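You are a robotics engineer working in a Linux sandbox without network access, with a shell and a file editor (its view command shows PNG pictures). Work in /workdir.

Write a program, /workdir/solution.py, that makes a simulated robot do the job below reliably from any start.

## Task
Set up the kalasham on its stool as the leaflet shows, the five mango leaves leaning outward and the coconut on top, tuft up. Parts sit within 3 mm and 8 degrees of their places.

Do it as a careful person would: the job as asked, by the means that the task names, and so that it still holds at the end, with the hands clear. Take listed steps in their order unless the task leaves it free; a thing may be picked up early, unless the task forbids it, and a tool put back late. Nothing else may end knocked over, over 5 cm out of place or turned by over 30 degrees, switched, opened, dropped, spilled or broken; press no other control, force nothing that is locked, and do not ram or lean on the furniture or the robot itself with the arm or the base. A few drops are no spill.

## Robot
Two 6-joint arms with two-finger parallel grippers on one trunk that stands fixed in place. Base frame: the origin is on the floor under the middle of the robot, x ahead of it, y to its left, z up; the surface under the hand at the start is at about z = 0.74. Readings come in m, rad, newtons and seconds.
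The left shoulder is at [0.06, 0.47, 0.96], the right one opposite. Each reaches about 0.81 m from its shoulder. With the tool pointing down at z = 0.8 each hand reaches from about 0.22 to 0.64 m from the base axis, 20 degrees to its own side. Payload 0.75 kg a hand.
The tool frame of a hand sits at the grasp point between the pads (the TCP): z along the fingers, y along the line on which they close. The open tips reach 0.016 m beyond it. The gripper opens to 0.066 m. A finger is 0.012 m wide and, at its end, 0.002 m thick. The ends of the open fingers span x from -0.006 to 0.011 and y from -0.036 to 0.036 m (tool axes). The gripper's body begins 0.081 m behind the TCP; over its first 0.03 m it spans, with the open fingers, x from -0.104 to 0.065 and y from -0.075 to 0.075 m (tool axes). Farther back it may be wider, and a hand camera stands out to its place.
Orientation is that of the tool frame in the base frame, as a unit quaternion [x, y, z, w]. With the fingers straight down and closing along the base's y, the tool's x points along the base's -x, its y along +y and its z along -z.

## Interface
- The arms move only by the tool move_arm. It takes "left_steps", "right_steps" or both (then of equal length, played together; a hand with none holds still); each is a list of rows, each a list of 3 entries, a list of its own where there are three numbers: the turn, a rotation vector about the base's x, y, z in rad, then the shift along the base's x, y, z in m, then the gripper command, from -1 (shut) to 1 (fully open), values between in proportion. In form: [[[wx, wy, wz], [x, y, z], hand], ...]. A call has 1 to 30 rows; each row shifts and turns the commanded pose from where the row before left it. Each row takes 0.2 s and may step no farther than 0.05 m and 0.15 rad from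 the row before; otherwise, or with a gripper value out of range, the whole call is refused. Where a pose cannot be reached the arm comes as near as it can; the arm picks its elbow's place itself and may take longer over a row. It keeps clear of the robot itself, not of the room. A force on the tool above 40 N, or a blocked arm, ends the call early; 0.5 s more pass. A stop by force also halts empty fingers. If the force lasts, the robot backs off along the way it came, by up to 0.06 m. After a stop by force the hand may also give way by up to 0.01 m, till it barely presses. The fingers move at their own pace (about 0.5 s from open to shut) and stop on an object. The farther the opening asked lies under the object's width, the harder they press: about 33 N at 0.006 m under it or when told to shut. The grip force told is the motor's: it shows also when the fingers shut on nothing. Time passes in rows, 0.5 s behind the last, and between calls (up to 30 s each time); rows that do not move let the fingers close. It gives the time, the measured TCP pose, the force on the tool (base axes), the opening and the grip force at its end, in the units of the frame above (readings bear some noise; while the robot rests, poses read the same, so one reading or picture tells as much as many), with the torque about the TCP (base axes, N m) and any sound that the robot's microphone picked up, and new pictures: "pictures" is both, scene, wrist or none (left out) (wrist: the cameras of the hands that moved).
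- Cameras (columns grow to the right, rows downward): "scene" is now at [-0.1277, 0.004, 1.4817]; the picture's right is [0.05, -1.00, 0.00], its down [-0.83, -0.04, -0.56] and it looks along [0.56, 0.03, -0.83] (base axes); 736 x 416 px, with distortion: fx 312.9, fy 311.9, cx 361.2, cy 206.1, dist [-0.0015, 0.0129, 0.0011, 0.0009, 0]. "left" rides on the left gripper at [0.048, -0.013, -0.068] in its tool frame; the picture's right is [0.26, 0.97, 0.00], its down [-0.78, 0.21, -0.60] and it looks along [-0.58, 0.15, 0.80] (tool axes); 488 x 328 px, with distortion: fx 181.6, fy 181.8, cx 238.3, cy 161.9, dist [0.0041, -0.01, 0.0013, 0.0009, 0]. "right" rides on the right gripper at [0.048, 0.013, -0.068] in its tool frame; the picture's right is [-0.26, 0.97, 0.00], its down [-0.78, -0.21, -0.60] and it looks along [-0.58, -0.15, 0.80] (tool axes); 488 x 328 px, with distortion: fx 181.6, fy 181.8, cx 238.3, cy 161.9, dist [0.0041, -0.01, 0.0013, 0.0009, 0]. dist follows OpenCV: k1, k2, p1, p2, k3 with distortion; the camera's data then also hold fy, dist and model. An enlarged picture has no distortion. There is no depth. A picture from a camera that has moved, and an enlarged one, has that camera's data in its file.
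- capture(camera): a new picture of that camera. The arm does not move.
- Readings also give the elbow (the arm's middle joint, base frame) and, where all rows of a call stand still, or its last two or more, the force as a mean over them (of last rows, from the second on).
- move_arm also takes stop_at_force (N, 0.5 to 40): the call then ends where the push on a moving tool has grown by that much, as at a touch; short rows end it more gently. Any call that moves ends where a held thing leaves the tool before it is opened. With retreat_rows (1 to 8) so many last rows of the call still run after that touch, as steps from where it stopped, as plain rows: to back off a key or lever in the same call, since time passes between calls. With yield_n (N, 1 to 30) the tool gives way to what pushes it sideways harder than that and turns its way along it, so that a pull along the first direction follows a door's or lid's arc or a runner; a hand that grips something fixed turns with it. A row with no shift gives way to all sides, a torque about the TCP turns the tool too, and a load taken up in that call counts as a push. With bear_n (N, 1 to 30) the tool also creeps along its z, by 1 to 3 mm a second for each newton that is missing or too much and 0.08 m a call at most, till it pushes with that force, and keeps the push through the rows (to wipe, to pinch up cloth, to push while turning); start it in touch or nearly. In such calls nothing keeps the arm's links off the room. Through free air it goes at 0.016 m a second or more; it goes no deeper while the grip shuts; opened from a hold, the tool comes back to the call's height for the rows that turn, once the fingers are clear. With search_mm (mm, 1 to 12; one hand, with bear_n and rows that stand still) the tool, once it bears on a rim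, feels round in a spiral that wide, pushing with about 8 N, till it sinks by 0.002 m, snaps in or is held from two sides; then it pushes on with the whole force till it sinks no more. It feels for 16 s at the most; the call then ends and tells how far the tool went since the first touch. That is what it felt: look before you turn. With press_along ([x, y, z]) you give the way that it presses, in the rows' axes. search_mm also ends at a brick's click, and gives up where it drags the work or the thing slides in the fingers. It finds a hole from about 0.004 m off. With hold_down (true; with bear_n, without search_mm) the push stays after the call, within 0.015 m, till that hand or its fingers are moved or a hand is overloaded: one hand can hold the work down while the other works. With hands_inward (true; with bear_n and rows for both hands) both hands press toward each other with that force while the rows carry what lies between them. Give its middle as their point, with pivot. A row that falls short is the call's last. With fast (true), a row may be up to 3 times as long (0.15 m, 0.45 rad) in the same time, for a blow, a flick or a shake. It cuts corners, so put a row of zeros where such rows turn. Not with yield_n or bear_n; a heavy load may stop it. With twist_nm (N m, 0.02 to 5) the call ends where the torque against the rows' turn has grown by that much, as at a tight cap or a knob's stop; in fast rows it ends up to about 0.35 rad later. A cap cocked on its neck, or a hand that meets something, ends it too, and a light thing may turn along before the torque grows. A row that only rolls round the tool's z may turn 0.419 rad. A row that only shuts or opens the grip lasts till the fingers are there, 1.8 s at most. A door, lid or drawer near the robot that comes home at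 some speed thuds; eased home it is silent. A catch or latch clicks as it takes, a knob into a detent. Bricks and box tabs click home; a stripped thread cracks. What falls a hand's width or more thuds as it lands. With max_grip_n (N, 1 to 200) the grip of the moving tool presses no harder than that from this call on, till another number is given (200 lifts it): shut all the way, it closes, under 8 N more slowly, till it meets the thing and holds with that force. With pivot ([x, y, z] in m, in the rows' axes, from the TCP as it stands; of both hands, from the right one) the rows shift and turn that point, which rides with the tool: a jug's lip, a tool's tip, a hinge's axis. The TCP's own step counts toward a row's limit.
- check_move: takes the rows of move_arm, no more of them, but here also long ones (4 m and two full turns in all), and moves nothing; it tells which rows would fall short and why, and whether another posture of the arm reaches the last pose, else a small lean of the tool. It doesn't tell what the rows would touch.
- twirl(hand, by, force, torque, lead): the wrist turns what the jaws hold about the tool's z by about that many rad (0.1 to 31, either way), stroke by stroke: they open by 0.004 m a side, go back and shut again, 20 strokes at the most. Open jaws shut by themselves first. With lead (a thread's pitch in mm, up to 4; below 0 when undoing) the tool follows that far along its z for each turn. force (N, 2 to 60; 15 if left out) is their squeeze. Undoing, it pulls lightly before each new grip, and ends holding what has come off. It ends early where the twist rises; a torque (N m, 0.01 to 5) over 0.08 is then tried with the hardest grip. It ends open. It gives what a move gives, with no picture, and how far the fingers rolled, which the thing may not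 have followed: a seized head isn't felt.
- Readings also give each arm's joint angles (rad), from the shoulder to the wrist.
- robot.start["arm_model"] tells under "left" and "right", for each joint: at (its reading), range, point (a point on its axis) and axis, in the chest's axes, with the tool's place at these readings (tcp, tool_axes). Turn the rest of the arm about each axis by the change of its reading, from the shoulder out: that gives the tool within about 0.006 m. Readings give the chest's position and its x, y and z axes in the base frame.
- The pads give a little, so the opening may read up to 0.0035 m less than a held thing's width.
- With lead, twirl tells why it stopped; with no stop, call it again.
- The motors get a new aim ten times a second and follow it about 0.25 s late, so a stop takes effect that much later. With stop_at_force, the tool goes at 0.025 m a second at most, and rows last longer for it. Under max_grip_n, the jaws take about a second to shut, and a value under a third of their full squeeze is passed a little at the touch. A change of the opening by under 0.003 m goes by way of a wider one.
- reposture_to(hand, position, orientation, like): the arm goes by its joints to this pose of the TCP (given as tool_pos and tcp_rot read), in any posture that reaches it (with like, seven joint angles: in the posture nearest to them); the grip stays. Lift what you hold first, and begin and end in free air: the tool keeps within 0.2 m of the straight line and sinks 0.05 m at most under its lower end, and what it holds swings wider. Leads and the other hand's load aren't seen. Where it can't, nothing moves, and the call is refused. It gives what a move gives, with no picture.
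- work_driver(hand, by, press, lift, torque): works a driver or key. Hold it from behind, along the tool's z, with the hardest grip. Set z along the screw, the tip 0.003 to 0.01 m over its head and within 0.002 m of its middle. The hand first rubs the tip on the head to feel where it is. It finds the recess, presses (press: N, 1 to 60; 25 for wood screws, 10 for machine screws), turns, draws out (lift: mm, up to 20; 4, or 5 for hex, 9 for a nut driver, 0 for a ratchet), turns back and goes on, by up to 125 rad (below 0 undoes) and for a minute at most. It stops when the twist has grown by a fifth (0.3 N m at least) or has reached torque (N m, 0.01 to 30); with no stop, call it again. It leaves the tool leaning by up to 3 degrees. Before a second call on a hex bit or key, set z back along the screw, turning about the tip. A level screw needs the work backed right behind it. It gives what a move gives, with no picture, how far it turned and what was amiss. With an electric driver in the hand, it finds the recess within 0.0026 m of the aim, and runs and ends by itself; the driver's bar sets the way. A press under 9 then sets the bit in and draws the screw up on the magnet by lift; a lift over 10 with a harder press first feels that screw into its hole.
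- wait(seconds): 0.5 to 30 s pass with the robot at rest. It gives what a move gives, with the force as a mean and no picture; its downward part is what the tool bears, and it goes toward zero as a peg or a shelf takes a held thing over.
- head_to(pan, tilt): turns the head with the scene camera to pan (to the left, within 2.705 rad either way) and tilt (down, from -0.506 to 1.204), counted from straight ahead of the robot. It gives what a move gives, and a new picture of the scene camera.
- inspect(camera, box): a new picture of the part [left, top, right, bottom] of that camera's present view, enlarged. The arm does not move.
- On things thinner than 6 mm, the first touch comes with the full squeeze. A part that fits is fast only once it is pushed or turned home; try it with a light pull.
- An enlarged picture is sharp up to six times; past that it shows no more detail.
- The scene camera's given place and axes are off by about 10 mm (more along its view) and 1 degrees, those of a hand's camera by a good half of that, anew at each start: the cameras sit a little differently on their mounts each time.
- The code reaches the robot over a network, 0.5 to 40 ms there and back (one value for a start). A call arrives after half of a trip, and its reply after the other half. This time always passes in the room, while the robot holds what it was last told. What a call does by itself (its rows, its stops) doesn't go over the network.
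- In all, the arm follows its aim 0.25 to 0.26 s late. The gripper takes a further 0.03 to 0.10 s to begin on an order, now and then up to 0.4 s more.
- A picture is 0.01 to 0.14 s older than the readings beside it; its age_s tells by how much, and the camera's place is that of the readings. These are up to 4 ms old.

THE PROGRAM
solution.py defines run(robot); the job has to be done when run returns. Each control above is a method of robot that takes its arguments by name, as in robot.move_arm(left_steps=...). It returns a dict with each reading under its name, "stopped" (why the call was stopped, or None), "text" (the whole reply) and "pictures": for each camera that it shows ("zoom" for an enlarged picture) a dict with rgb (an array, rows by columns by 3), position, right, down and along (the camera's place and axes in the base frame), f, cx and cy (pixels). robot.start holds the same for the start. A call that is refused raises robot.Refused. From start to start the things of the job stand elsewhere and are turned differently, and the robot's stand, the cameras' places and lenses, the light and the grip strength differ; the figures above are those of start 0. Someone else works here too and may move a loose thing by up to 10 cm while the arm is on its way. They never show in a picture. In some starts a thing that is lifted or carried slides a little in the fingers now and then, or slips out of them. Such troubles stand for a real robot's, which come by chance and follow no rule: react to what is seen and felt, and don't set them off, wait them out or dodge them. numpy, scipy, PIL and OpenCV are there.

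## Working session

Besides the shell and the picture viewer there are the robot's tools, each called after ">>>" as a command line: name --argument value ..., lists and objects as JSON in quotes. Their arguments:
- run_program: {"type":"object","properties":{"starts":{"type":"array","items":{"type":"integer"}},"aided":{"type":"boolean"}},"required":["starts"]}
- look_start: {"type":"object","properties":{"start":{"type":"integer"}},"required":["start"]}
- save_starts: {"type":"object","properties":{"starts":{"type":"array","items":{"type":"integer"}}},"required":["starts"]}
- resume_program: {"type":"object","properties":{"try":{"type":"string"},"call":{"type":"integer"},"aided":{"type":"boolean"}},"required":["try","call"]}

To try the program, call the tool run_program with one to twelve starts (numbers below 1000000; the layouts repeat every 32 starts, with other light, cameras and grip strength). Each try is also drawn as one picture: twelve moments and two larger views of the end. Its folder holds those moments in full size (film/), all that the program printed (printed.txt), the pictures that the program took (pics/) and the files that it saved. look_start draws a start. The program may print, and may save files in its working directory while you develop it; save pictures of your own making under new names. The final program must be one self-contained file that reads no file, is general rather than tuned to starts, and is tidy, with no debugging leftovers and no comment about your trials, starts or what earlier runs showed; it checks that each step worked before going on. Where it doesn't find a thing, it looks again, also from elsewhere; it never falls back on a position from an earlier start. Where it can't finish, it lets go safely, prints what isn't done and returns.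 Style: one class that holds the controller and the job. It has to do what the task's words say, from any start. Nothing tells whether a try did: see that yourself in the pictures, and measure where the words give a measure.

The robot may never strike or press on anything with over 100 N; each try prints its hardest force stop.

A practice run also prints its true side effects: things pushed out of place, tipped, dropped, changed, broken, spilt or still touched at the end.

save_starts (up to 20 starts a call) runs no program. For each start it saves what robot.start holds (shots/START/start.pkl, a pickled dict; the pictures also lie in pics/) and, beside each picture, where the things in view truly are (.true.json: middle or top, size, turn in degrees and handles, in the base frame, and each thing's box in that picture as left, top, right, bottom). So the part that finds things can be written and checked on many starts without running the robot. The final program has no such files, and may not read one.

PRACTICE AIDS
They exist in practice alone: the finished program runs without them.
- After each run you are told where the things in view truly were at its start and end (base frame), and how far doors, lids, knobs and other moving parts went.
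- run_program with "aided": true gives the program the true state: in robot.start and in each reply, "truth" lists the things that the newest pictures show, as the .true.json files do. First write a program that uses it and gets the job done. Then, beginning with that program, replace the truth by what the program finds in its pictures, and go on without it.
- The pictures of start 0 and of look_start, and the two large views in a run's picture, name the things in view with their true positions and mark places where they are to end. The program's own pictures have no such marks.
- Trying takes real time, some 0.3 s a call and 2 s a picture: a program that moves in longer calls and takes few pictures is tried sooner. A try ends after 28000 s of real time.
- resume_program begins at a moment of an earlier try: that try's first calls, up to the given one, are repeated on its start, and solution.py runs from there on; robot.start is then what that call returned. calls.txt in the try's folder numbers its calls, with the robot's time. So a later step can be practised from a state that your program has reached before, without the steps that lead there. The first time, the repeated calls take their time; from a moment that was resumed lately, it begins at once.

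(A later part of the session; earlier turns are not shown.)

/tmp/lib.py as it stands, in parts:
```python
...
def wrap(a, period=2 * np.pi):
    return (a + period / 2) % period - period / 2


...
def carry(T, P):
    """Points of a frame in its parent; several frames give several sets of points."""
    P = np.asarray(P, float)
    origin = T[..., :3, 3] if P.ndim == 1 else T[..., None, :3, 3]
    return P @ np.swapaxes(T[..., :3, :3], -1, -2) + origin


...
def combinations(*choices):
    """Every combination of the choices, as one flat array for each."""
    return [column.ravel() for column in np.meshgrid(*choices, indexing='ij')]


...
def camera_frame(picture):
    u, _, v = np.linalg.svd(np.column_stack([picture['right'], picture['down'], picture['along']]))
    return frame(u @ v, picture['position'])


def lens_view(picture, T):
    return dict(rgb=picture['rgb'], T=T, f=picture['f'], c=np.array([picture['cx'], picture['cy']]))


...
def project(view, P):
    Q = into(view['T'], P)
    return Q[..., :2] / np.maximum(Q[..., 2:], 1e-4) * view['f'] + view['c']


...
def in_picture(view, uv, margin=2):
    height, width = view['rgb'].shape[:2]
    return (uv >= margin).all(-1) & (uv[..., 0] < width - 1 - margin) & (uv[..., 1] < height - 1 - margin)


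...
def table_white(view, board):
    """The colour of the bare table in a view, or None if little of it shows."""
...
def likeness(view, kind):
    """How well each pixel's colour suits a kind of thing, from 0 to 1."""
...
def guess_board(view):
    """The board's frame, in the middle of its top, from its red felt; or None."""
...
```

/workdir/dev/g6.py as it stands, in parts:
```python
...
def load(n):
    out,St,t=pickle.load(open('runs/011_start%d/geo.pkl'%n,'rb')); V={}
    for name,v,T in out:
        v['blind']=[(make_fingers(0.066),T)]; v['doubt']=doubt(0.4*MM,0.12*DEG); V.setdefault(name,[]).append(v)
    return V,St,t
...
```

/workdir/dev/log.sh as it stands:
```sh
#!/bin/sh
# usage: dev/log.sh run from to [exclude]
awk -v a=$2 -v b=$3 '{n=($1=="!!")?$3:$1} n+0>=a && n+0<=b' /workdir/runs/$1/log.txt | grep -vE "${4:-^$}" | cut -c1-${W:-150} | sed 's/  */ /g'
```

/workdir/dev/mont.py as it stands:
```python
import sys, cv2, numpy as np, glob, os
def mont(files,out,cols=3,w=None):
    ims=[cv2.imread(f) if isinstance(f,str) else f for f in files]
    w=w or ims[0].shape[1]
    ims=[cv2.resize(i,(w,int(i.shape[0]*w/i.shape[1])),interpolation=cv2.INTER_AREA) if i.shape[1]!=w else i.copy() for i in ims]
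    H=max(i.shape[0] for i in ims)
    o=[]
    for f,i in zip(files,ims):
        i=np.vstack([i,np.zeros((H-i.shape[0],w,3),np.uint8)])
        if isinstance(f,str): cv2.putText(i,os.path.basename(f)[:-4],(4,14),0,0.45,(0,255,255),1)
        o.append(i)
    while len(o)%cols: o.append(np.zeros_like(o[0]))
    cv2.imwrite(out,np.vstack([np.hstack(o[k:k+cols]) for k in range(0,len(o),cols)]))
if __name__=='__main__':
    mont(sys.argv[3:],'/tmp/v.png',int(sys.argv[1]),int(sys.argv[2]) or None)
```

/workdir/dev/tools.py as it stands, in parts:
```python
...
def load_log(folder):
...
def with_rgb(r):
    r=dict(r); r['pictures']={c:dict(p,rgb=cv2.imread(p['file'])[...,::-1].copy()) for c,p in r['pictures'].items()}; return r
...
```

```bash
cd /workdir && sed -n 128,246p src/d_vision.py; sed -n 157,260p src/f_find.py
```

```text
    return np.where(found, offset[rows, best], 0), np.where(found, mid[rows, best], 0)


def doubt(shift, turn):
    """The spread of a pose: standard deviations of its shift (m) and its turn (rad), per axis or for all."""
    return np.diag(np.r_[np.broadcast_to(shift, 3), np.broadcast_to(turn, 3)].astype(float))


def swinging(tool, middle, shift, turn):
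    """The spread of a part that may slide between the pads and swing about the line on which they close."""
    R, arm = tool[:3, :3], middle - carry(tool, FINGERTIP)
    turns = R * [turn / 2, turn, turn / 2]
    return np.block([[R * [shift, shift / 2, shift], np.cross(turns.T, arm).T], [np.zeros((3, 3)), turns]])


# How far the head's camera and a hand's may be from where they are thought to be.
VIEW_DOUBT = (doubt(0.5 * MM, 0.1 * DEG), doubt(1.5 * MM, 0.3 * DEG))
SURE = 0.45


def normal_motion(view, P, normal, about):
    """Pixels along each normal per unit of shift, and of turn about a point, of the sampled points."""
    Q = into(view['T'], P)
    g = np.column_stack([normal, -(normal * Q[:, :2]).sum(1) / Q[:, 2]]) * (view['f'] / Q[:, 2:])
    g = g @ view['T'][:3, :3].T
    return np.hstack([g, np.cross(P - about, g)])


def blur(gains):
    """About how many mm of doubt are left, given the information (per mm²) on the places of some parts."""
    return np.sqrt(np.trace(np.linalg.inv(gains + 0.1 * np.eye(3)), axis1=1, axis2=2).sum())


def fit(parts, views, search=True, seed=0):
    """Lays solids (shape, frame, doubt) over the edges in the views; a view's "doubt" lets its camera move.

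    Gives for each part a dict: "T", "cov" (of its middle's shift and its turn), "match" (the share of its
    visible edge samples that lie on an edge), "count" and "per_view"; and the views as they were moved.
    """
    rng = np.random.default_rng(seed)
    views = [dict(view, tones=tones(view), blind=[thing for thing in view['blind'] if any(
        before(view, *part[:2], [thing]) for part in parts)]) for view in views]
    spreads = [part[2] for part in parts] + [view.get('doubt', doubt(0, 0)) for view in views]
    pivots = [carry(T, shape['middle']) for shape, T, _ in parts]
    pivots += [pivots[0]] * len(views)
    starts = [part[1] for part in parts] + [view['T'] for view in views]
    size = 6 * len(spreads)
    u = np.zeros(size)

    def linearise(scale, least):
        moves = [S @ x for S, x in zip(spreads, u.reshape(-1, 6))]
        now = [shifted(turned(T, m[3:], c), m[:3]) for T, m, c in zip(starts, moves, pivots)]
        moved = [dict(view, T=T) for view, T in zip(views, now[len(parts):])]
        found = []
        for k, view in enumerate(moved, len(parts)):
            for i, (shape, _, _) in enumerate(parts):
                others = [(part[0], now[j]) for j, part in enumerate(parts) if j != i]
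                P, uv, normal, kind = outline(view, shape, now[i], others)
                coarse = np.maximum(shape.get('rough', 0) * view['f'] / into(view['T'], P)[:, 2:], 1)
                J = np.zeros((len(P), size))
                for b, sign in ((i, 1), (k, -1)):
                    J[:, 6 * b:6 * b + 6] = sign * normal_motion(view, P, normal, pivots[b] + moves[b][:3]) @ spreads[b]
                found.append((i, k - len(parts), view, uv, normal * coarse, kind, J / coarse))
        J = np.vstack([item[6] for item in found])
        if len(J) < 12:
            return now, moved, J, None, None
        span = int(np.clip(3 * scale * np.percentile(length(J), 80), least, 70))
        table = np.vstack([edge_strength(*item[2:6], span) for item in found if len(item[3])])
        return now, moved, J, table, np.vstack([np.tile(item[:2], (len(item[3]), 1)) for item in found])

    for scale in (1.0, 0.45, 0.15) if search else ():
        _, _, J, table, _ = linearise(scale, 5)
        if table is None:
            break
        span = table.shape[1] // 2
        table = np.maximum(table - gaussian_filter1d(table, 5, axis=1), 0) + 0.25 * table
        mean, root, rows = np.zeros(size), np.eye(size) * scale, np.arange(len(J)) * table.shape[1]
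        for _ in range(7):
            tries = mean + rng.standard_normal((500, size)) @ root.T
            tries[0] = mean
            blur = np.clip(np.median(length(J @ root)) / 4, 0.5, 5)
            soft = gaussian_filter1d(maximum_filter1d(table, int(blur) * 2 + 1, axis=1), blur, axis=1).ravel()
            at = np.clip(np.rint((tries @ J.T).astype(np.float32)) + span, 0, 2 * span).astype(int)
            worth = soft[at + rows].mean(1) - 0.002 * ((u + tries) ** 2).sum(1)
            best = tries[np.argsort(-worth)[:40]]
            new = np.average(best, 0, weights=np.linspace(1, 0.1, 40) ** 2)
            spread = (best - new).T @ (best - new) / 40
            root = np.linalg.cholesky(0.8 * spread + 0.2 * root @ root.T + 1e-8 * np.eye(size))
            mean = new
        u = u + mean
    normal_matrix = np.eye(size)
    for width in (3.0, 2.0, 1.3, 1.0):
        _, _, J, table, _ = linearise(0, int(2.5 * width) + 2)
        if table is None:
            break
        offset, strength = nearest_edges(table, width)
        step = np.zeros(size)
        for _ in range(4):
            w = strength / (1 + ((offset - J @ step) / (0.6 * width)) ** 2) ** 2 * 0.5
            normal_matrix = (J.T * w) @ J + np.eye(size)
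            step = np.linalg.solve(normal_matrix, (J.T * w) @ offset - u)
        u = u + step
    now, moved, J, table, owner = linearise(0, 4)
    cov = np.linalg.inv(normal_matrix)
    if table is None:
        good, owner = np.zeros(0), np.zeros((0, 2))
    else:
        offset, strength = nearest_edges(table, 1.0)
        good = (strength > 0) * np.exp(-0.5 * (offset / 0.9) ** 2)
    results = []
    for i in range(len(parts)):
        mine, b = owner[:, 0] == i, slice(6 * i, 6 * i + 6)
        shares = [good[mine & (owner[:, 1] == k)] for k in range(len(views))]
        results.append(dict(T=now[i], cov=spreads[i] @ cov[b, b] @ spreads[i].T, count=int(mine.sum()),
                            match=good[mine].sum() / max(mine.sum(), 1), strain=length(u[b]),
                            per_view=[(x.sum() / max(len(x), 1), len(x)) for x in shares]))
    return results, moved




def shade(view, kind, P):
    """How well the colour at the points suits a kind of thing, on average."""
    return sample(likeness(view, kind), project(view, P)[None]).mean() if len(P) > 5 else 0.0


def fill(view, kind, shape, T):
    """The share of a solid's visible skin that has its colour."""
    P = carry(T, shape['blade'][::3] if 'blade' in shape else shape['sparse'])
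    P = P[in_picture(view, project(view, P))]
    for other, at in before(view, shape, T, view['blind']):
        P = P[~hidden(other, at, P, view['T'][:3, 3], -MM, 2 * MM)]
    return shade(view, kind, P)


def facing(view, shape, T):
    """How well a solid's colour shows in a view: 1, or less for a leaf that is seen edge on."""
    if 'spine' not in shape:
        return 1.0
    toward = unit(into(T, view['T'][:3, 3]) - shape['spine'])
    return np.clip(np.abs((toward * np.cross(EY, shape['along'])).sum(1)).mean() / 0.3 - 0.3, 0.05, 1)


def rated(kind, shape, result, views):
    """A fit with its "worth": how well the edges and the colour in the views agree with it."""
    T = result['T']
    weights = [count * facing(view, shape, T) for view, (_, count) in zip(views, result['per_view'])]
    colours = [fill(view, kind, shape, T) if kind in COLOURS else 1 for view in views]
    colour = np.average(colours + [0.7], weights=weights + [5])
    return dict(result, worth=result['match'] * np.sqrt(colour) * min(result['count'] / 40, 1))


def best_turn(shape, T, turns, views):
    """The best fit among turns of a solid about its axis."""
    spread = doubt(0.7 * MM, DEG) + np.outer(*[np.r_[0, 0, 0, T[:3, 2]]] * 2) * 3 * DEG
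    return max((fit([(shape, T @ frame(spin(2, a * DEG)), spread)], views, False)[0][0] for a in turns),
               key=lambda result: result['match'])


def distinct(shape, candidates, count):
    """The best guesses that differ from each other."""
    picked = []
    for score, T in sorted(candidates, key=lambda item: -item[0]):
        if score < 0.2 or len(picked) == count or (picked and score < 0.65 * picked[0][0]):
            break
        apart = [gap(T @ frame(p=shape['middle']), other @ frame(p=shape['middle'])) for _, other in picked]
        if all(far > 15 * MM or turn > 20 * DEG for far, turn in apart):
            picked.append((score, T))
    return [T for _, T in picked]


def likeliest(views, kind, shape, frames, surfaces):
    """The best fit, set down on the surfaces, from guesses made in the first view; or None."""
    results = []
    for T in frames:
        # A leaf stands upright only in a slot of the rack.
        ground = surfaces[:2] if kind == 'leaf' and T[2, 2] > 0.97 else surfaces
        ray = unit(carry(T, shape['middle']) - views[0]['T'][:3, 3])
        T = lowered(shape, T, ray, ground)
        for spread in (doubt(2.5 * MM, 7 * DEG), doubt(1.5 * MM, 3 * DEG)):
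            (result,), moved = fit([(shape, T, spread)], views, spread[0, 0] > 2 * MM or len(views) > 1)
            T = lowered(shape, result['T'], ray, ground) if len(views) == 1 else result['T']
        if kind == 'collar':
            result = best_turn(shape, T, np.arange(0, 72, 9), moved)
            T = result['T']
        result = rated(kind, shape, dict(result, T=T), moved)
        floating = abs(lowered(shape, T, -UP, ground)[2, 3] - T[2, 3])
        usual = kind == 'leaf' or abs(T[2, 2]) > 0.85
        results.append(dict(result, worth=result['worth'] * (1 if usual else 0.92) * np.interp(floating / MM, [4, 12], [1, 0.85])))
        if results[-1]['worth'] > 0.68 and kind != 'leaf':
            break
    return max(results, key=lambda result: result['worth'], default=None)


def find(views, kind, shape, count, known, ground, board, near, former, least):
    """Fits of up to so many things of a kind, sought in the first view and checked in all.

    With near, only within a hand's width of that place; former frames of such things are tried too."""
    view, found, tried = views[0], [], []
    while len(found) < count:
        things = list(known) + [(shape, result['T']) for result in found]
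        spots, like, shown = patches(view, kind, shape, things, board)
        spots = [patch for patch in spots if all(length(patch['spot'] - spot) > 10 * MM for spot in tried)]
        if near is not None:
            spots = sorted([patch for patch in spots if length(patch['spot'] - near) < 0.14],
                           key=lambda patch: length(patch['spot'] - near) - np.sqrt(patch['area']))
        spots = spots[:1 if kind == 'leaf' else 8]
        if not spots:
            break
        tried += [patch['spot'] for patch in spots]
        candidates = [guess for patch in spots for guess in guesses(view, kind, shape, patch, like, shown)]
        frames = [T for T in former if kind != 'leaf' or length(carry(T, shape['middle']) - spots[0]['spot']) < 0.04]
        if kind == 'leaf':
            frames += [T for T in board @ SLOTS if shade(dict(view, leaf=like), kind, carry(T, shape['blade'])) > 0.5]
        else:
            frames += distinct(shape, [guess for guess in candidates if guess[1][2, 2] > 0.99], 1)
        frames += distinct(shape, [guess for guess in candidates if kind == 'leaf' or guess[1][2, 2] < 0.99], 4)
        result = likeliest([dict(each, blind=each['blind'] + things) for each in views], kind, shape, frames, ground)
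        if result is not None and result['worth'] > least * (0.3 if kind == 'leaf' and len(views) == 1 else 1):
            found.append(result)
    return found
```

```bash
cd /workdir && export OMP_NUM_THREADS=1 OPENBLAS_NUM_THREADS=1; cat dev/tools.py | head -40; cat > /tmp/a.py <<'E'
import sys; sys.path.insert(0,'/workdir/dev')
from snap import *
import tools
F=sorted(glob.glob('shots/*/start.pkl'),key=lambda f:int(f.split('/')[1]))
rows=[]
for f in F+['runs/022_start105']:
    if 'runs' in f: p=with_rgb(load_log(f)[0][2])['pictures']['scene']
    else: p=pickle.load(open(f,'rb'))['pictures']['scene']
    v=lens_view(p,camera_frame(p))
    x,y=combinations(np.linspace(.3,.8,60),np.linspace(-.6,.6,120)); uv=project(v,np.column_stack([x,y,0*x+.74])); uv=uv[in_picture(v,uv)].astype(int)
    rgb=v['rgb'][uv[:,1],uv[:,0]].astype(float); ok=(rgb.min(1)>.5*rgb.max(1))&(rgb.max(1)<250); ok&=rgb.min(1)>np.percentile(rgb.min(1),65)
    w=np.median(rgb[ok]/rgb[ok,1:2],0)
    b=guess_board(dict(v,white=w)); b0=guess_board(dict(v,white=np.array([1.07,1,.82])))
    tw=table_white(v,b) if b is not None else None
    hsv=None
    if b is not None:
        vv=dict(v,white=tw); likeness(vv,'felt'); P=carry(b,np.column_stack([*combinations(np.linspace(-.14,.14,20),np.linspace(-.36,.36,40)),np.zeros(800)])); uv=project(v,P).astype(int)
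        h,s,val=[c[uv[:,1],uv[:,0]] for c in vv['hsv']]; m=(np.abs(wrap(h+11,360))<25)&(s>.3); hsv=np.array([np.median(wrap(h[m],360)),np.median(s[m]),np.median(val[m])])
    print(f.split('/')[1],w.round(2),tw if tw is None else tw.round(2),b is not None,b0 is not None,hsv if hsv is None else hsv.round(1))
E
python3 /tmp/a.py | awk '{printf "%s%s",$0,(NR%2?"   |  ":"\n")}' | sed 's/  */ /g'
```

```text
import pickle, time, glob, sys, os
_src=''.join(open(f).read() for f in sorted(glob.glob('/workdir/src/[a-y]_*.py'))); open('/tmp/lib.py','w').write(_src); exec(compile(_src,'/tmp/lib.py','exec'))
np.set_printoptions(precision=3, suppress=True, linewidth=170)
from mont import mont
def overlay(view,items,s=2,crop=None,pad=15):
    im=cv2.resize(np.ascontiguousarray(view['rgb'][...,::-1]),None,fx=s,fy=s,interpolation=cv2.INTER_CUBIC); al=[]
    for k,(shape,T) in enumerate(items):
        P,uv,n,kind=outline(view,shape,T,[it for j,it in enumerate(items) if j!=k]); al.append(uv)
        for p,nn,kk in zip(uv,n,kind):
            q=(p+0.5)*s-0.5
            cv2.circle(im,tuple(int(x*16) for x in q),16,[(255,255,0),(255,0,255),(255,255,255)][min(kk,2)],-1,cv2.LINE_AA,4)
            if kk==1 and crop=='n': cv2.line(im,tuple(int(x) for x in q),tuple(int(x) for x in q+nn*6),(255,0,255))
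    if crop and sum(len(a) for a in al):
        a=np.vstack(al); c=(a.min(0)+a.max(0))/2; h=(a.max(0)-a.min(0)).max()/2+pad
        im=cv2.getRectSubPix(im,(int(2*h*s),int(2*h*s)),tuple(map(float,c*s)))
    return im
def geo_views():
    V,X,tr=pickle.load(open('/workdir/dev/geo.pkl','rb'))
    return {k:dict(rgb=v['rgb'],T=frame(v['R'],v['C']),f=v['f'],c=v['c'],blind=[],doubt=doubt(0.5*MM,0.15*DEG)) for k,v in V.items()},tr
def shapefit(make,params,sig,T,views,rounds=5,spread=None):
    "params: dict name->value/tuple; sig: same keys -> sd"
    keys=list(params); sizes=[np.size(params[k]) for k in keys]
    x0=np.concatenate([np.ravel(params[k]) for k in keys]).astype(float); sg=np.concatenate([np.broadcast_to(np.ravel(sig[k]),n) for k,n in zip(keys,sizes)]).astype(float)
    def un(x): return {k:(tuple(v) if np.ndim(params[k]) else v[0]) for k,v in zip(keys,np.split(x,np.cumsum(sizes)[:-1]))}
    x=x0.copy(); spread=doubt(2*MM,2*DEG) if spread is None else spread
    (r,),views=fit([(make(**un(x)),T,spread)],views); T=r['T']; ux=np.zeros(len(x)); up=np.zeros(6+6*len(views))
    for it in range(rounds):
        width=max(1.0,4-it*0.6); sh=make(**un(x)); alt=[make(**un(x+np.eye(len(x))[j]*0.02)) for j in range(len(x))]
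        A=[];b=[];W=[]; c=carry(T,sh['middle'])
        for k,v in enumerate(views):
            eye=into(T,v['T'][:3,3]); Pall=sh['edges'](eye)[0]
            P,uv,n,kind=outline(v,sh,T); idx=cKDTree(Pall).query(into(T,P))[1]
            off,st=nearest_edges(edge_strength(v,uv,n,kind,int(width*2.5)+2),width)
            M=normal_motion(v,P,n,c); J=np.zeros((len(P),len(x)+6+6*len(views)))
            for j,a in enumerate(alt):
                Pa=a['edges'](eye)[0]
                if len(Pa)!=len(Pall): Pa=Pa[cKDTree(Pa).query(Pall)[1]]
                J[:,j]=(M[:,:3]*((Pa-Pall)[idx]@T[:3,:3].T)).sum(1)/0.02*sg[j]
            J[:,len(x):len(x)+6]=M@spread; J[:,len(x)+6+6*k:len(x)+12+6*k]=-M@v['doubt']
            A.append(J);b.append(off);W.append(st)
0 [1.06 1. 0.81] [1.1 1. 0.76] True True [-9.9 0.6 75.7] | 1 [1.02 1. 0.83] [1.04 1. 0.81] True True [-11.6 0.6 75.7]
2 [1.05 1. 0.82] [1.05 1. 0.81] True True [-8.9 0.6 77.1] | 3 [1.05 1. 0.84] [1.05 1. 0.82] True True [-10.8 0.6 74.3]
4 [1.06 1. 0.83] [1.06 1. 0.82] True True [-10. 0.6 87.5] | 5 [1.02 1. 0.9 ] [1.02 1. 0.9 ] True True [-10.4 0.6 79.3]
6 [1.11 1. 0.81] [1.11 1. 0.8 ] True True [-9.3 0.6 85.2] | 7 [1.07 1. 0.81] [1.07 1. 0.8 ] True True [-9.9 0.6 82.1]
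8 [1.14 1. 0.77] [1.16 1. 0.72] True True [-7.8 0.6 67.4] | 9 [1.14 1. 0.8 ] [1.15 1. 0.78] True True [-9.4 0.6 68.9]
10 [1. 1. 0.86] [1. 1. 0.85] True True [-10.8 0.5 104. ] | 11 [1.18 1. 0.75] [1.2 1. 0.74] True True [-8.7 0.6 95.1]
12 [0.99 1. 0.88] [0.99 1. 0.87] True True [-11.2 0.6 70.5] | 13 [1.06 1. 0.82] [1.06 1. 0.81] True True [-9.3 0.6 79.2]
14 [1.12 1. 0.79] [1.13 1. 0.78] True True [-7.7 0.6 58.4] | 15 [1.03 1. 0.82] [1.04 1. 0.8 ] True True [-10.7 0.6 72.4]
16 [1.05 1. 0.86] [1.05 1. 0.83] True True [-11. 0.6 65.9] | 17 [1.1 1. 0.8] [1.14 1. 0.77] True True [-9.1 0.6 68.4]
18 [1.06 1. 0.87] [1.06 1. 0.86] True True [-11.1 0.6 90.6] | 19 [1. 1. 0.87] [1.01 1. 0.87] True True [-10.1 0.6 77.6]
20 [1.13 1. 0.83] [1.19 1. 0.78] True True [-9.7 0.6 83.2] | 21 [1.06 1. 0.79] [1.08 1. 0.77] True True [-9.6 0.6 91. ]
22 [1.09 1. 0.81] [1.09 1. 0.79] True True [-11.1 0.6 85.4] | 23 [1.11 1. 0.77] [1.12 1. 0.77] True True [-10.1 0.6 73.5]
24 [1.16 1. 0.76] [1.17 1. 0.74] True True [-8.9 0.6 78.6] | 25 [1.05 1. 0.84] [1.06 1. 0.82] True True [-10.4 0.6 90.6]
26 [1.03 1. 0.83] [1.03 1. 0.81] True True [-10.8 0.6 83.3] | 27 [1.14 1. 0.78] [1.15 1. 0.77] True True [-8. 0.6 49.6]
28 [1.07 1. 0.82] [1.1 1. 0.8] True True [-7.5 0.6 48.1] | 29 [1.05 1. 0.84] [1.07 1. 0.81] True True [-8.9 0.6 63.5]
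30 [1.04 1. 0.81] [1.04 1. 0.79] True True [-9.9 0.6 74.7] | 31 [1.02 1. 0.83] [1.03 1. 0.82] True True [-11.7 0.6 69.9]
200 [1.1 1. 0.8] [1.12 1. 0.77] True True [-8.9 0.6 60. ] | 201 [1.08 1. 0.82] [1.08 1. 0.81] True True [-9.4 0.6 87.2]
202 [1.05 1. 0.84] [1.06 1. 0.82] True True [-10.6 0.6 83.1] | 203 [1.04 1. 0.84] [1.04 1. 0.82] True True [-10.6 0.6 79.8]
204 [1.08 1. 0.85] [1.08 1. 0.83] True True [-11.3 0.6 80.6] | 205 [1.1 1. 0.78] [1.11 1. 0.76] True True [-8.8 0.6 60.9]
206 [1.13 1. 0.78] [1.14 1. 0.77] True True [-9.5 0.6 76.2] | 207 [1.03 1. 0.85] [1.05 1. 0.81] True True [-12.6 0.6 69.6]
208 [1.06 1. 0.83] [1.11 1. 0.77] True True [-9.9 0.6 63.7] | 209 [1.03 1. 0.83] [1.03 1. 0.8 ] True True [-11.3 0.6 86.2]
210 [1.03 1. 0.83] [1.04 1. 0.83] True True [-10.2 0.6 102.2] | 211 [1.03 1. 0.85] [1.03 1. 0.83] True True [-11.1 0.6 78.3]
212 [1.06 1. 0.83] [1.06 1. 0.83] True True [-10.5 0.6 107.2] | 213 [1.09 1. 0.84] [1.1 1. 0.83] True True [-9.9 0.6 69.9]
214 [1.02 1. 0.86] [1.02 1. 0.85] True True [-11.6 0.6 84. ] | 215 [1.05 1. 0.86] [1.05 1. 0.86] True True [-11.4 0.6 57.4]
216 [1.01 1. 0.87] [1.01 1. 0.86] True True [-11.3 0.6 79.9] | 217 [1.03 1. 0.85] [1.03 1. 0.83] True True [-10.3 0.6 87.5]
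218 [1.02 1. 0.87] [1.02 1. 0.86] True True [-10.8 0.6 87.6] | 219 [1.03 1. 0.87] [1.04 1. 0.85] True True [-10.3 0.6 75.3]
022_start105 [0.94 1. 0.92] [0.94 1. 0.91] True False [-12.1 0.6 76.2] | 
```

```bash
cd /workdir && dev/log.sh 022_start108 209 268 "posts|fit collar" | cut -c1-135; dev/log.sh 022_start108 403 425 "posts|fit" | cut -c1-235;  ls runs/022_start108/fits | awk -F_ '$1>=225 && $1<=252 || $1>=405 && $1<=413' | tr '\n' ' '
```

```text
 209 394s fit pot 0.50 0.85/69 0.58/11 0.60/60 moved 0.1mm 0.1° err[0 0 0] tilt 1/0
 209 394s SEATED collar [-1.2 0.3]
 214 410s see leaf right ['leaf2 0.76 err[-3 1 2] tilt 66/66', 'leaf3 0.82 err[-6 2 2] tilt 74/75']
 214 410s approach right leaf2 w2 tip [ 8. 6. 37.] cost 0.3
 217 423s fit leaf2 0.77 0.90/64 0.86/35 moved 2.2mm 0.8° err[-5 2 1] tilt 66/66
 219 428s settle x1 [-0.4 -0.5 0. ]
 221 432s grip right miss [ 0.7 -0.1 0. ] -> [ 0.8 -0.2 -0.3] w 1.5 F 23.7 lean 38
 224 435s load leaf2 0.30 0.93/12 0.63/6 tries 9 shift [-0.1 0.4 0.3] turn [ 2. -19. -0.] w 1.5 err[-5 4 1] tilt 72/70
 227 441s load leaf2 0.65 0.77/11 0.84/37 tries 1 shift [-1. -0.1 -0.9] turn [ 3. -0. -1.] w 1.5 err[-5 3 1] tilt 72/72
 229 452s place right leaf2
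 230 455s settle x1 [0.7 0.1 1.8]
 233 460s fit leaf2 0.47 0.25/91 0.92/64 moved 4.2mm 1.9° err[-2 -5 -2] tilt 3/4
 236 469s settle x3 [-0.6 -0.3 0.9]
 238 469s fit leaf2 0.48 0.30/93 0.82/75 moved 1.2mm 1.4° err[-2 -4 -1] tilt 2/3
 241 478s settle x3 [-0.2 0.4 0.4]
 243 478s fit leaf2 0.51 0.34/92 0.81/76 moved 0.2mm 0.9° err[-2 -4 -1] tilt 2/5
 246 482s fit leaf2 0.45 0.29/71 0.75/55 moved 0.7mm 0.5° err[-2 -3 0] tilt 1/4
 246 482s misfit leaf2 [-1.1 -1.4 -2.9] 1.4°
!! call 248 None ['heard: thud']
 248 487s grip right miss [-0.3 -0. -1. ] -> [-0.6 -0. -1.6] w 10.8 F 0.0 lean 75
 251 489s fit leaf2 0.04 0.15/90 0.12/60 moved 1.8mm 1.9° err[-99 2 154] tilt 1/160
 251 489s NOT SEATED leaf2 
 251 489s SETBACK Setback: the leaf does not sit well.
 251 489s review
 254 501s fit stool 0.75 0.76/137 moved 0.3mm 0.0° err[-1 0 0] tilt 0/0
 258 510s fit pot 0.64 0.88/69 0.81/28 moved 1.8mm 0.0° err[0 0 0] tilt 0/0
 258 510s fit ring 0.40 0.86/13 0.44/12 moved 0.5mm 0.0° err[-1 1 1] tilt 0/0
 258 510s misfit pot [ 0.4 -1.2 -1.3] 0.0°
 258 510s fit marigold 0.64 0.76/51 0.55/21 moved 1.5mm 1.3° err[ 1 0 -2] tilt 1/1
 258 510s fit pot 0.57 0.89/71 0.82/25 moved 0.0mm 0.0° err[0 0 0] tilt 0/0
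 258 510s misfit marigold [ 1. 0.6 -0.9] 1.3°
 258 510s fit pot 0.48 0.87/70 0.38/24 moved 0.4mm 0.0° err[1 0 0] tilt 0/0
 258 510s fit leaf2 0.06 0.19/87 0.13/68 moved 0.8mm 1.5° err[-98 2 154] tilt 1/160
 262 526s fit leaf2 0.07 0.23/90 0.17/32 moved 1.3mm 1.6° err[-98 2 155] tilt 1/160
 266 542s fit leaf2 0.08 0.22/90 0.34/45 moved 0.3mm 0.3° err[-98 1 153] tilt 1/160
 266 542s reviewed ['ring', 'pot', 'marigold', 'collar']
 410 815s see leaf scene ['leaf4 0.36 err[-37 -7 -27] tilt 58/161']
 413 825s see leaf right ['leaf4 0.56 err[ 8 10 -32] tilt 68/161']
 413 825s SETBACK Setback: there is no way to grasp the leaf.
 413 825s review
 421 853s reviewed ['ring', 'pot', 'marigold', 'collar', 'leaf1', 'leaf3', 'leaf2']
 424 868s see leaf right ['leaf4 0.52 err[ 8 9 -30] tilt 69/161']
 424 868s SETBACK Setback: there is no way to grasp the leaf.
 424 868s review
0227_load.jpg 0233_leaf2.jpg 0238_leaf2.jpg 0243_leaf2.jpg 0246_leaf2.jpg 0251_leaf2.jpg 0410_seeleaf.jpg 0413_seeleaf.jpg 
```

```bash
cd /workdir && python3 - <<'E'
import cv2,numpy as np
d='runs/022_start108/fits/'
ims=[cv2.imread(d+f) for f in ('0233_leaf2.jpg','0243_leaf2.jpg','0246_leaf2.jpg','0413_seeleaf.jpg')]
cv2.imwrite('/tmp/v.png',np.vstack([np.hstack(ims[:2]),np.hstack(ims[2:])]))
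E
```

```text
(no output)
```

View /tmp/v.png

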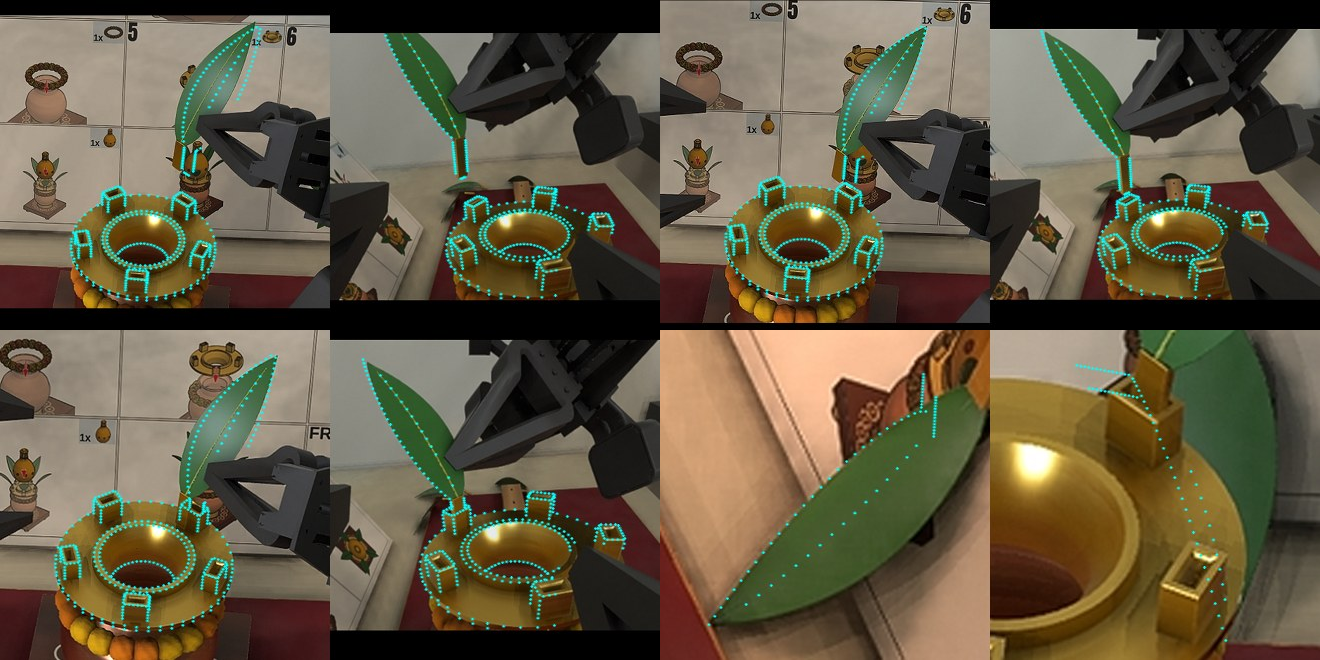

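```bash
cd /workdir && cat > /tmp/a.py <<'E'
import re,glob,numpy as np
rows=[]
for f in sorted(glob.glob('runs/01[6-9]_*/log.txt')+glob.glob('runs/022_*/log.txt')):
    for l in open(f):
        m=re.match(r'\s*(\d+)\s+\d+s\s+(fit|load) (\w+) ([\d.]+) ((?:[\d.]+/\d+ ?)+).*err\[(.*?)\] tilt (\d+)/(\d+)',l)
        if not m: continue
        pv=[(float(a),int(b)) for a,b in re.findall(r'([\d.]+)/(\d+)',m[5])]; e=np.array(m[6].split(),float)
        w=float(m[4]); big=[a for a,b in pv if b>=25]
        rows.append((f[5:17],int(m[1]),m[2],m[3],w,min(big) if big else 1,pv,e,int(m[7]),int(m[8])))
print(len(rows))
for kind in ('leaf','coconut','pot','ring','collar','marigold'):
    R=[r for r in rows if r[3].startswith(kind) and r[4]>.45]
    print(kind,len(R),'weakest pct',np.percentile([r[5] for r in R],[1,5,10,25,50]).round(2),'worth',np.percentile([r[4] for r in R],[1,5,10,25,50]).round(2))
for r in rows:
    if r[4]>.45 and r[5]<.5 and r[3][:4] in('leaf','coco'): print(*r[:5],r[6],r[7],r[8],r[9])
E
python3 /tmp/a.py | cut -c1-140 | sed 's/  */ /g'
```

```text
2279
leaf 582 weakest pct [0.34 0.5 0.56 0.64 0.73] worth [0.49 0.56 0.59 0.63 0.68]
coconut 55 weakest pct [0.31 0.33 0.35 0.5 0.59] worth [0.48 0.52 0.53 0.57 0.63]
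pot 400 weakest pct [0.52 0.59 0.66 0.7 0.75] worth [0.46 0.49 0.51 0.58 0.67]
ring 231 weakest pct [0.46 0.54 0.6 0.66 0.71] worth [0.5 0.57 0.6 0.64 0.7 ]
collar 588 weakest pct [0.5 0.55 0.63 0.66 0.7 ] worth [0.5 0.59 0.62 0.65 0.68]
marigold 150 weakest pct [0.61 0.63 0.64 0.67 0.7 ] worth [0.57 0.59 0.6 0.62 0.65]
016_start34/ 547 fit leaf4 0.47 [(0.35, 43), (0.79, 37)] [-6. -1. 0.] 3 4
016_start39/ 582 fit leaf3 0.53 [(0.39, 44), (0.69, 96)] [-4. 1. -2.] 12 15
017_start39/ 198 fit leaf5 0.64 [(0.89, 49), (0.34, 45), (0.85, 58)] [-2. 2. -1.] 2 6
018_start32/ 310 fit leaf4 0.68 [(0.87, 87), (0.42, 38), (0.85, 39)] [0. 0. 1.] 2 4
018_start32/ 469 fit leaf4 0.6 [(0.86, 90), (0.47, 88)] [-2. -1. 1.] 3 4
018_start37/ 279 fit leaf2 0.59 [(0.89, 24), (0.47, 51), (0.77, 55)] [-1. 0. 0.] 2 1
018_start37/ 481 fit leaf4 0.51 [(0.48, 35), (0.43, 29), (0.72, 60)] [2. 0. 0.] 2 4
018_start37/ 481 fit leaf3 0.64 [(0.85, 56), (0.45, 48), (0.82, 58)] [-2. 2. 0.] 3 5
018_start37/ 495 load coconut 0.61 [(0.48, 66), (0.72, 124)] [0. 1. 2.] 1 0
018_start37/ 510 load coconut 0.49 [(0.42, 69), (0.63, 58)] [2. 1. 1.] 25 30
018_start37/ 517 fit leaf5 0.57 [(0.79, 88), (0.33, 32), (0.53, 18)] [-3. 1. 1.] 1 4
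018_start37/ 517 fit leaf2 0.64 [(0.81, 90), (0.79, 59), (0.45, 31)] [-2. 0. 1.] 3 4
018_start37/ 581 fit leaf4 0.55 [(0.36, 40), (0.82, 71), (0.5, 45)] [ 1. -1. 1.] 2 4
018_start37/ 581 fit leaf1 0.59 [(0.86, 54), (0.74, 84), (0.34, 41)] [ 0. -2. -1.] 3 4
018_start37/ 602 fit coconut 0.57 [(0.58, 11), (0.46, 64), (0.8, 80)] [-1. 1. 1.] 5 6
018_start37/ 608 fit coconut 0.57 [(0.78, 16), (0.43, 65), (0.77, 87)] [-1. 1. 1.] 1 1
018_start37/ 612 fit coconut 0.6 [(0.85, 15), (0.47, 64), (0.81, 80)] [-1. 0. 0.] 0 0
018_start39/ 507 fit leaf4 0.59 [(0.49, 44), (0.87, 22), (0.78, 34)] [1. 1. 1.] 2 4
018_start39/ 520 load coconut 0.59 [(0.31, 62), (0.78, 119)] [-2. -1. 2.] 1 1
018_start39/ 526 fit coconut 0.52 [(0.56, 106), (0.33, 61), (0.71, 66)] [-1. 0. 2.] 2 1
018_start39/ 535 fit coconut 0.58 [(0.62, 100), (0.36, 61), (0.77, 76)] [-1. 0. 1.] 1 1
018_start39/ 543 fit coconut 0.56 [(0.6, 101), (0.31, 61), (0.76, 74)] [-1. 1. 0.] 1 2
018_start39/ 549 fit coconut 0.57 [(0.62, 101), (0.33, 61), (0.77, 75)] [-1. 0. 1.] 1 1
018_start39/ 553 fit coconut 0.53 [(0.55, 95), (0.32, 61), (0.77, 64)] [-1. 0. 0.] 0 1
018_start39/ 558 fit coconut 0.55 [(0.58, 149), (0.4, 81), (0.83, 61)] [0. 0. 1.] 0 1
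018_start44/ 287 fit leaf1 0.7 [(0.43, 25), (0.88, 49), (0.88, 39)] [0. 0. 1.] 0 1
018_start44/ 326 fit leaf1 0.66 [(0.48, 37), (0.84, 65), (0.77, 53)] [0. 0. 0.] 2 3
018_start44/ 375 fit leaf3 0.53 [(0.39, 44), (0.78, 39), (0.69, 70)] [-1. 0. 0.] 3 2
019_start68/ 61 load coconut 0.47 [(0.35, 50), (0.61, 114)] [-2. -7. 9.] 12 20
022_start102 558 fit leaf5 0.69 [(0.86, 88), (0.43, 36), (0.81, 64)] [-2. 1. 0.] 4 6
022_start108 233 fit leaf2 0.47 [(0.25, 91), (0.92, 64)] [-2. -5. -2.] 3 4
022_start108 238 fit leaf2 0.48 [(0.3, 93), (0.82, 75)] [-2. -4. -1.] 2 3
022_start108 243 fit leaf2 0.51 [(0.34, 92), (0.81, 76)] [-2. -4. -1.] 2 5
022_start108 374 load leaf2 0.56 [(0.41, 30), (0.82, 52)] [-4. -1. 0.] 67 63
022_start108 448 fit leaf1 0.64 [(0.81, 87), (0.89, 42), (0.41, 35)] [-2. -1. -1.] 2 4
022_start96/ 301 fit leaf4 0.59 [(0.46, 25), (0.61, 49), (0.8, 49)] [1. 0. 1.] 3 6
022_start96/ 305 fit leaf4 0.59 [(0.32, 28), (0.66, 48), (0.84, 51)] [ 1. -1. 1.] 1 4
022_start96/ 311 fit leaf4 0.58 [(0.25, 28), (0.65, 48), (0.85, 52)] [ 1. -1. 1.] 1 4
022_start98/ 583 fit leaf2 0.61 [(0.77, 49), (0.48, 29), (0.77, 56)] [-1. 1. 0.] 0 1
022_start98/ 620 fit coconut 0.58 [(0.63, 101), (0.92, 21), (0.49, 86)] [0. 1. 2.] 2 2
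```

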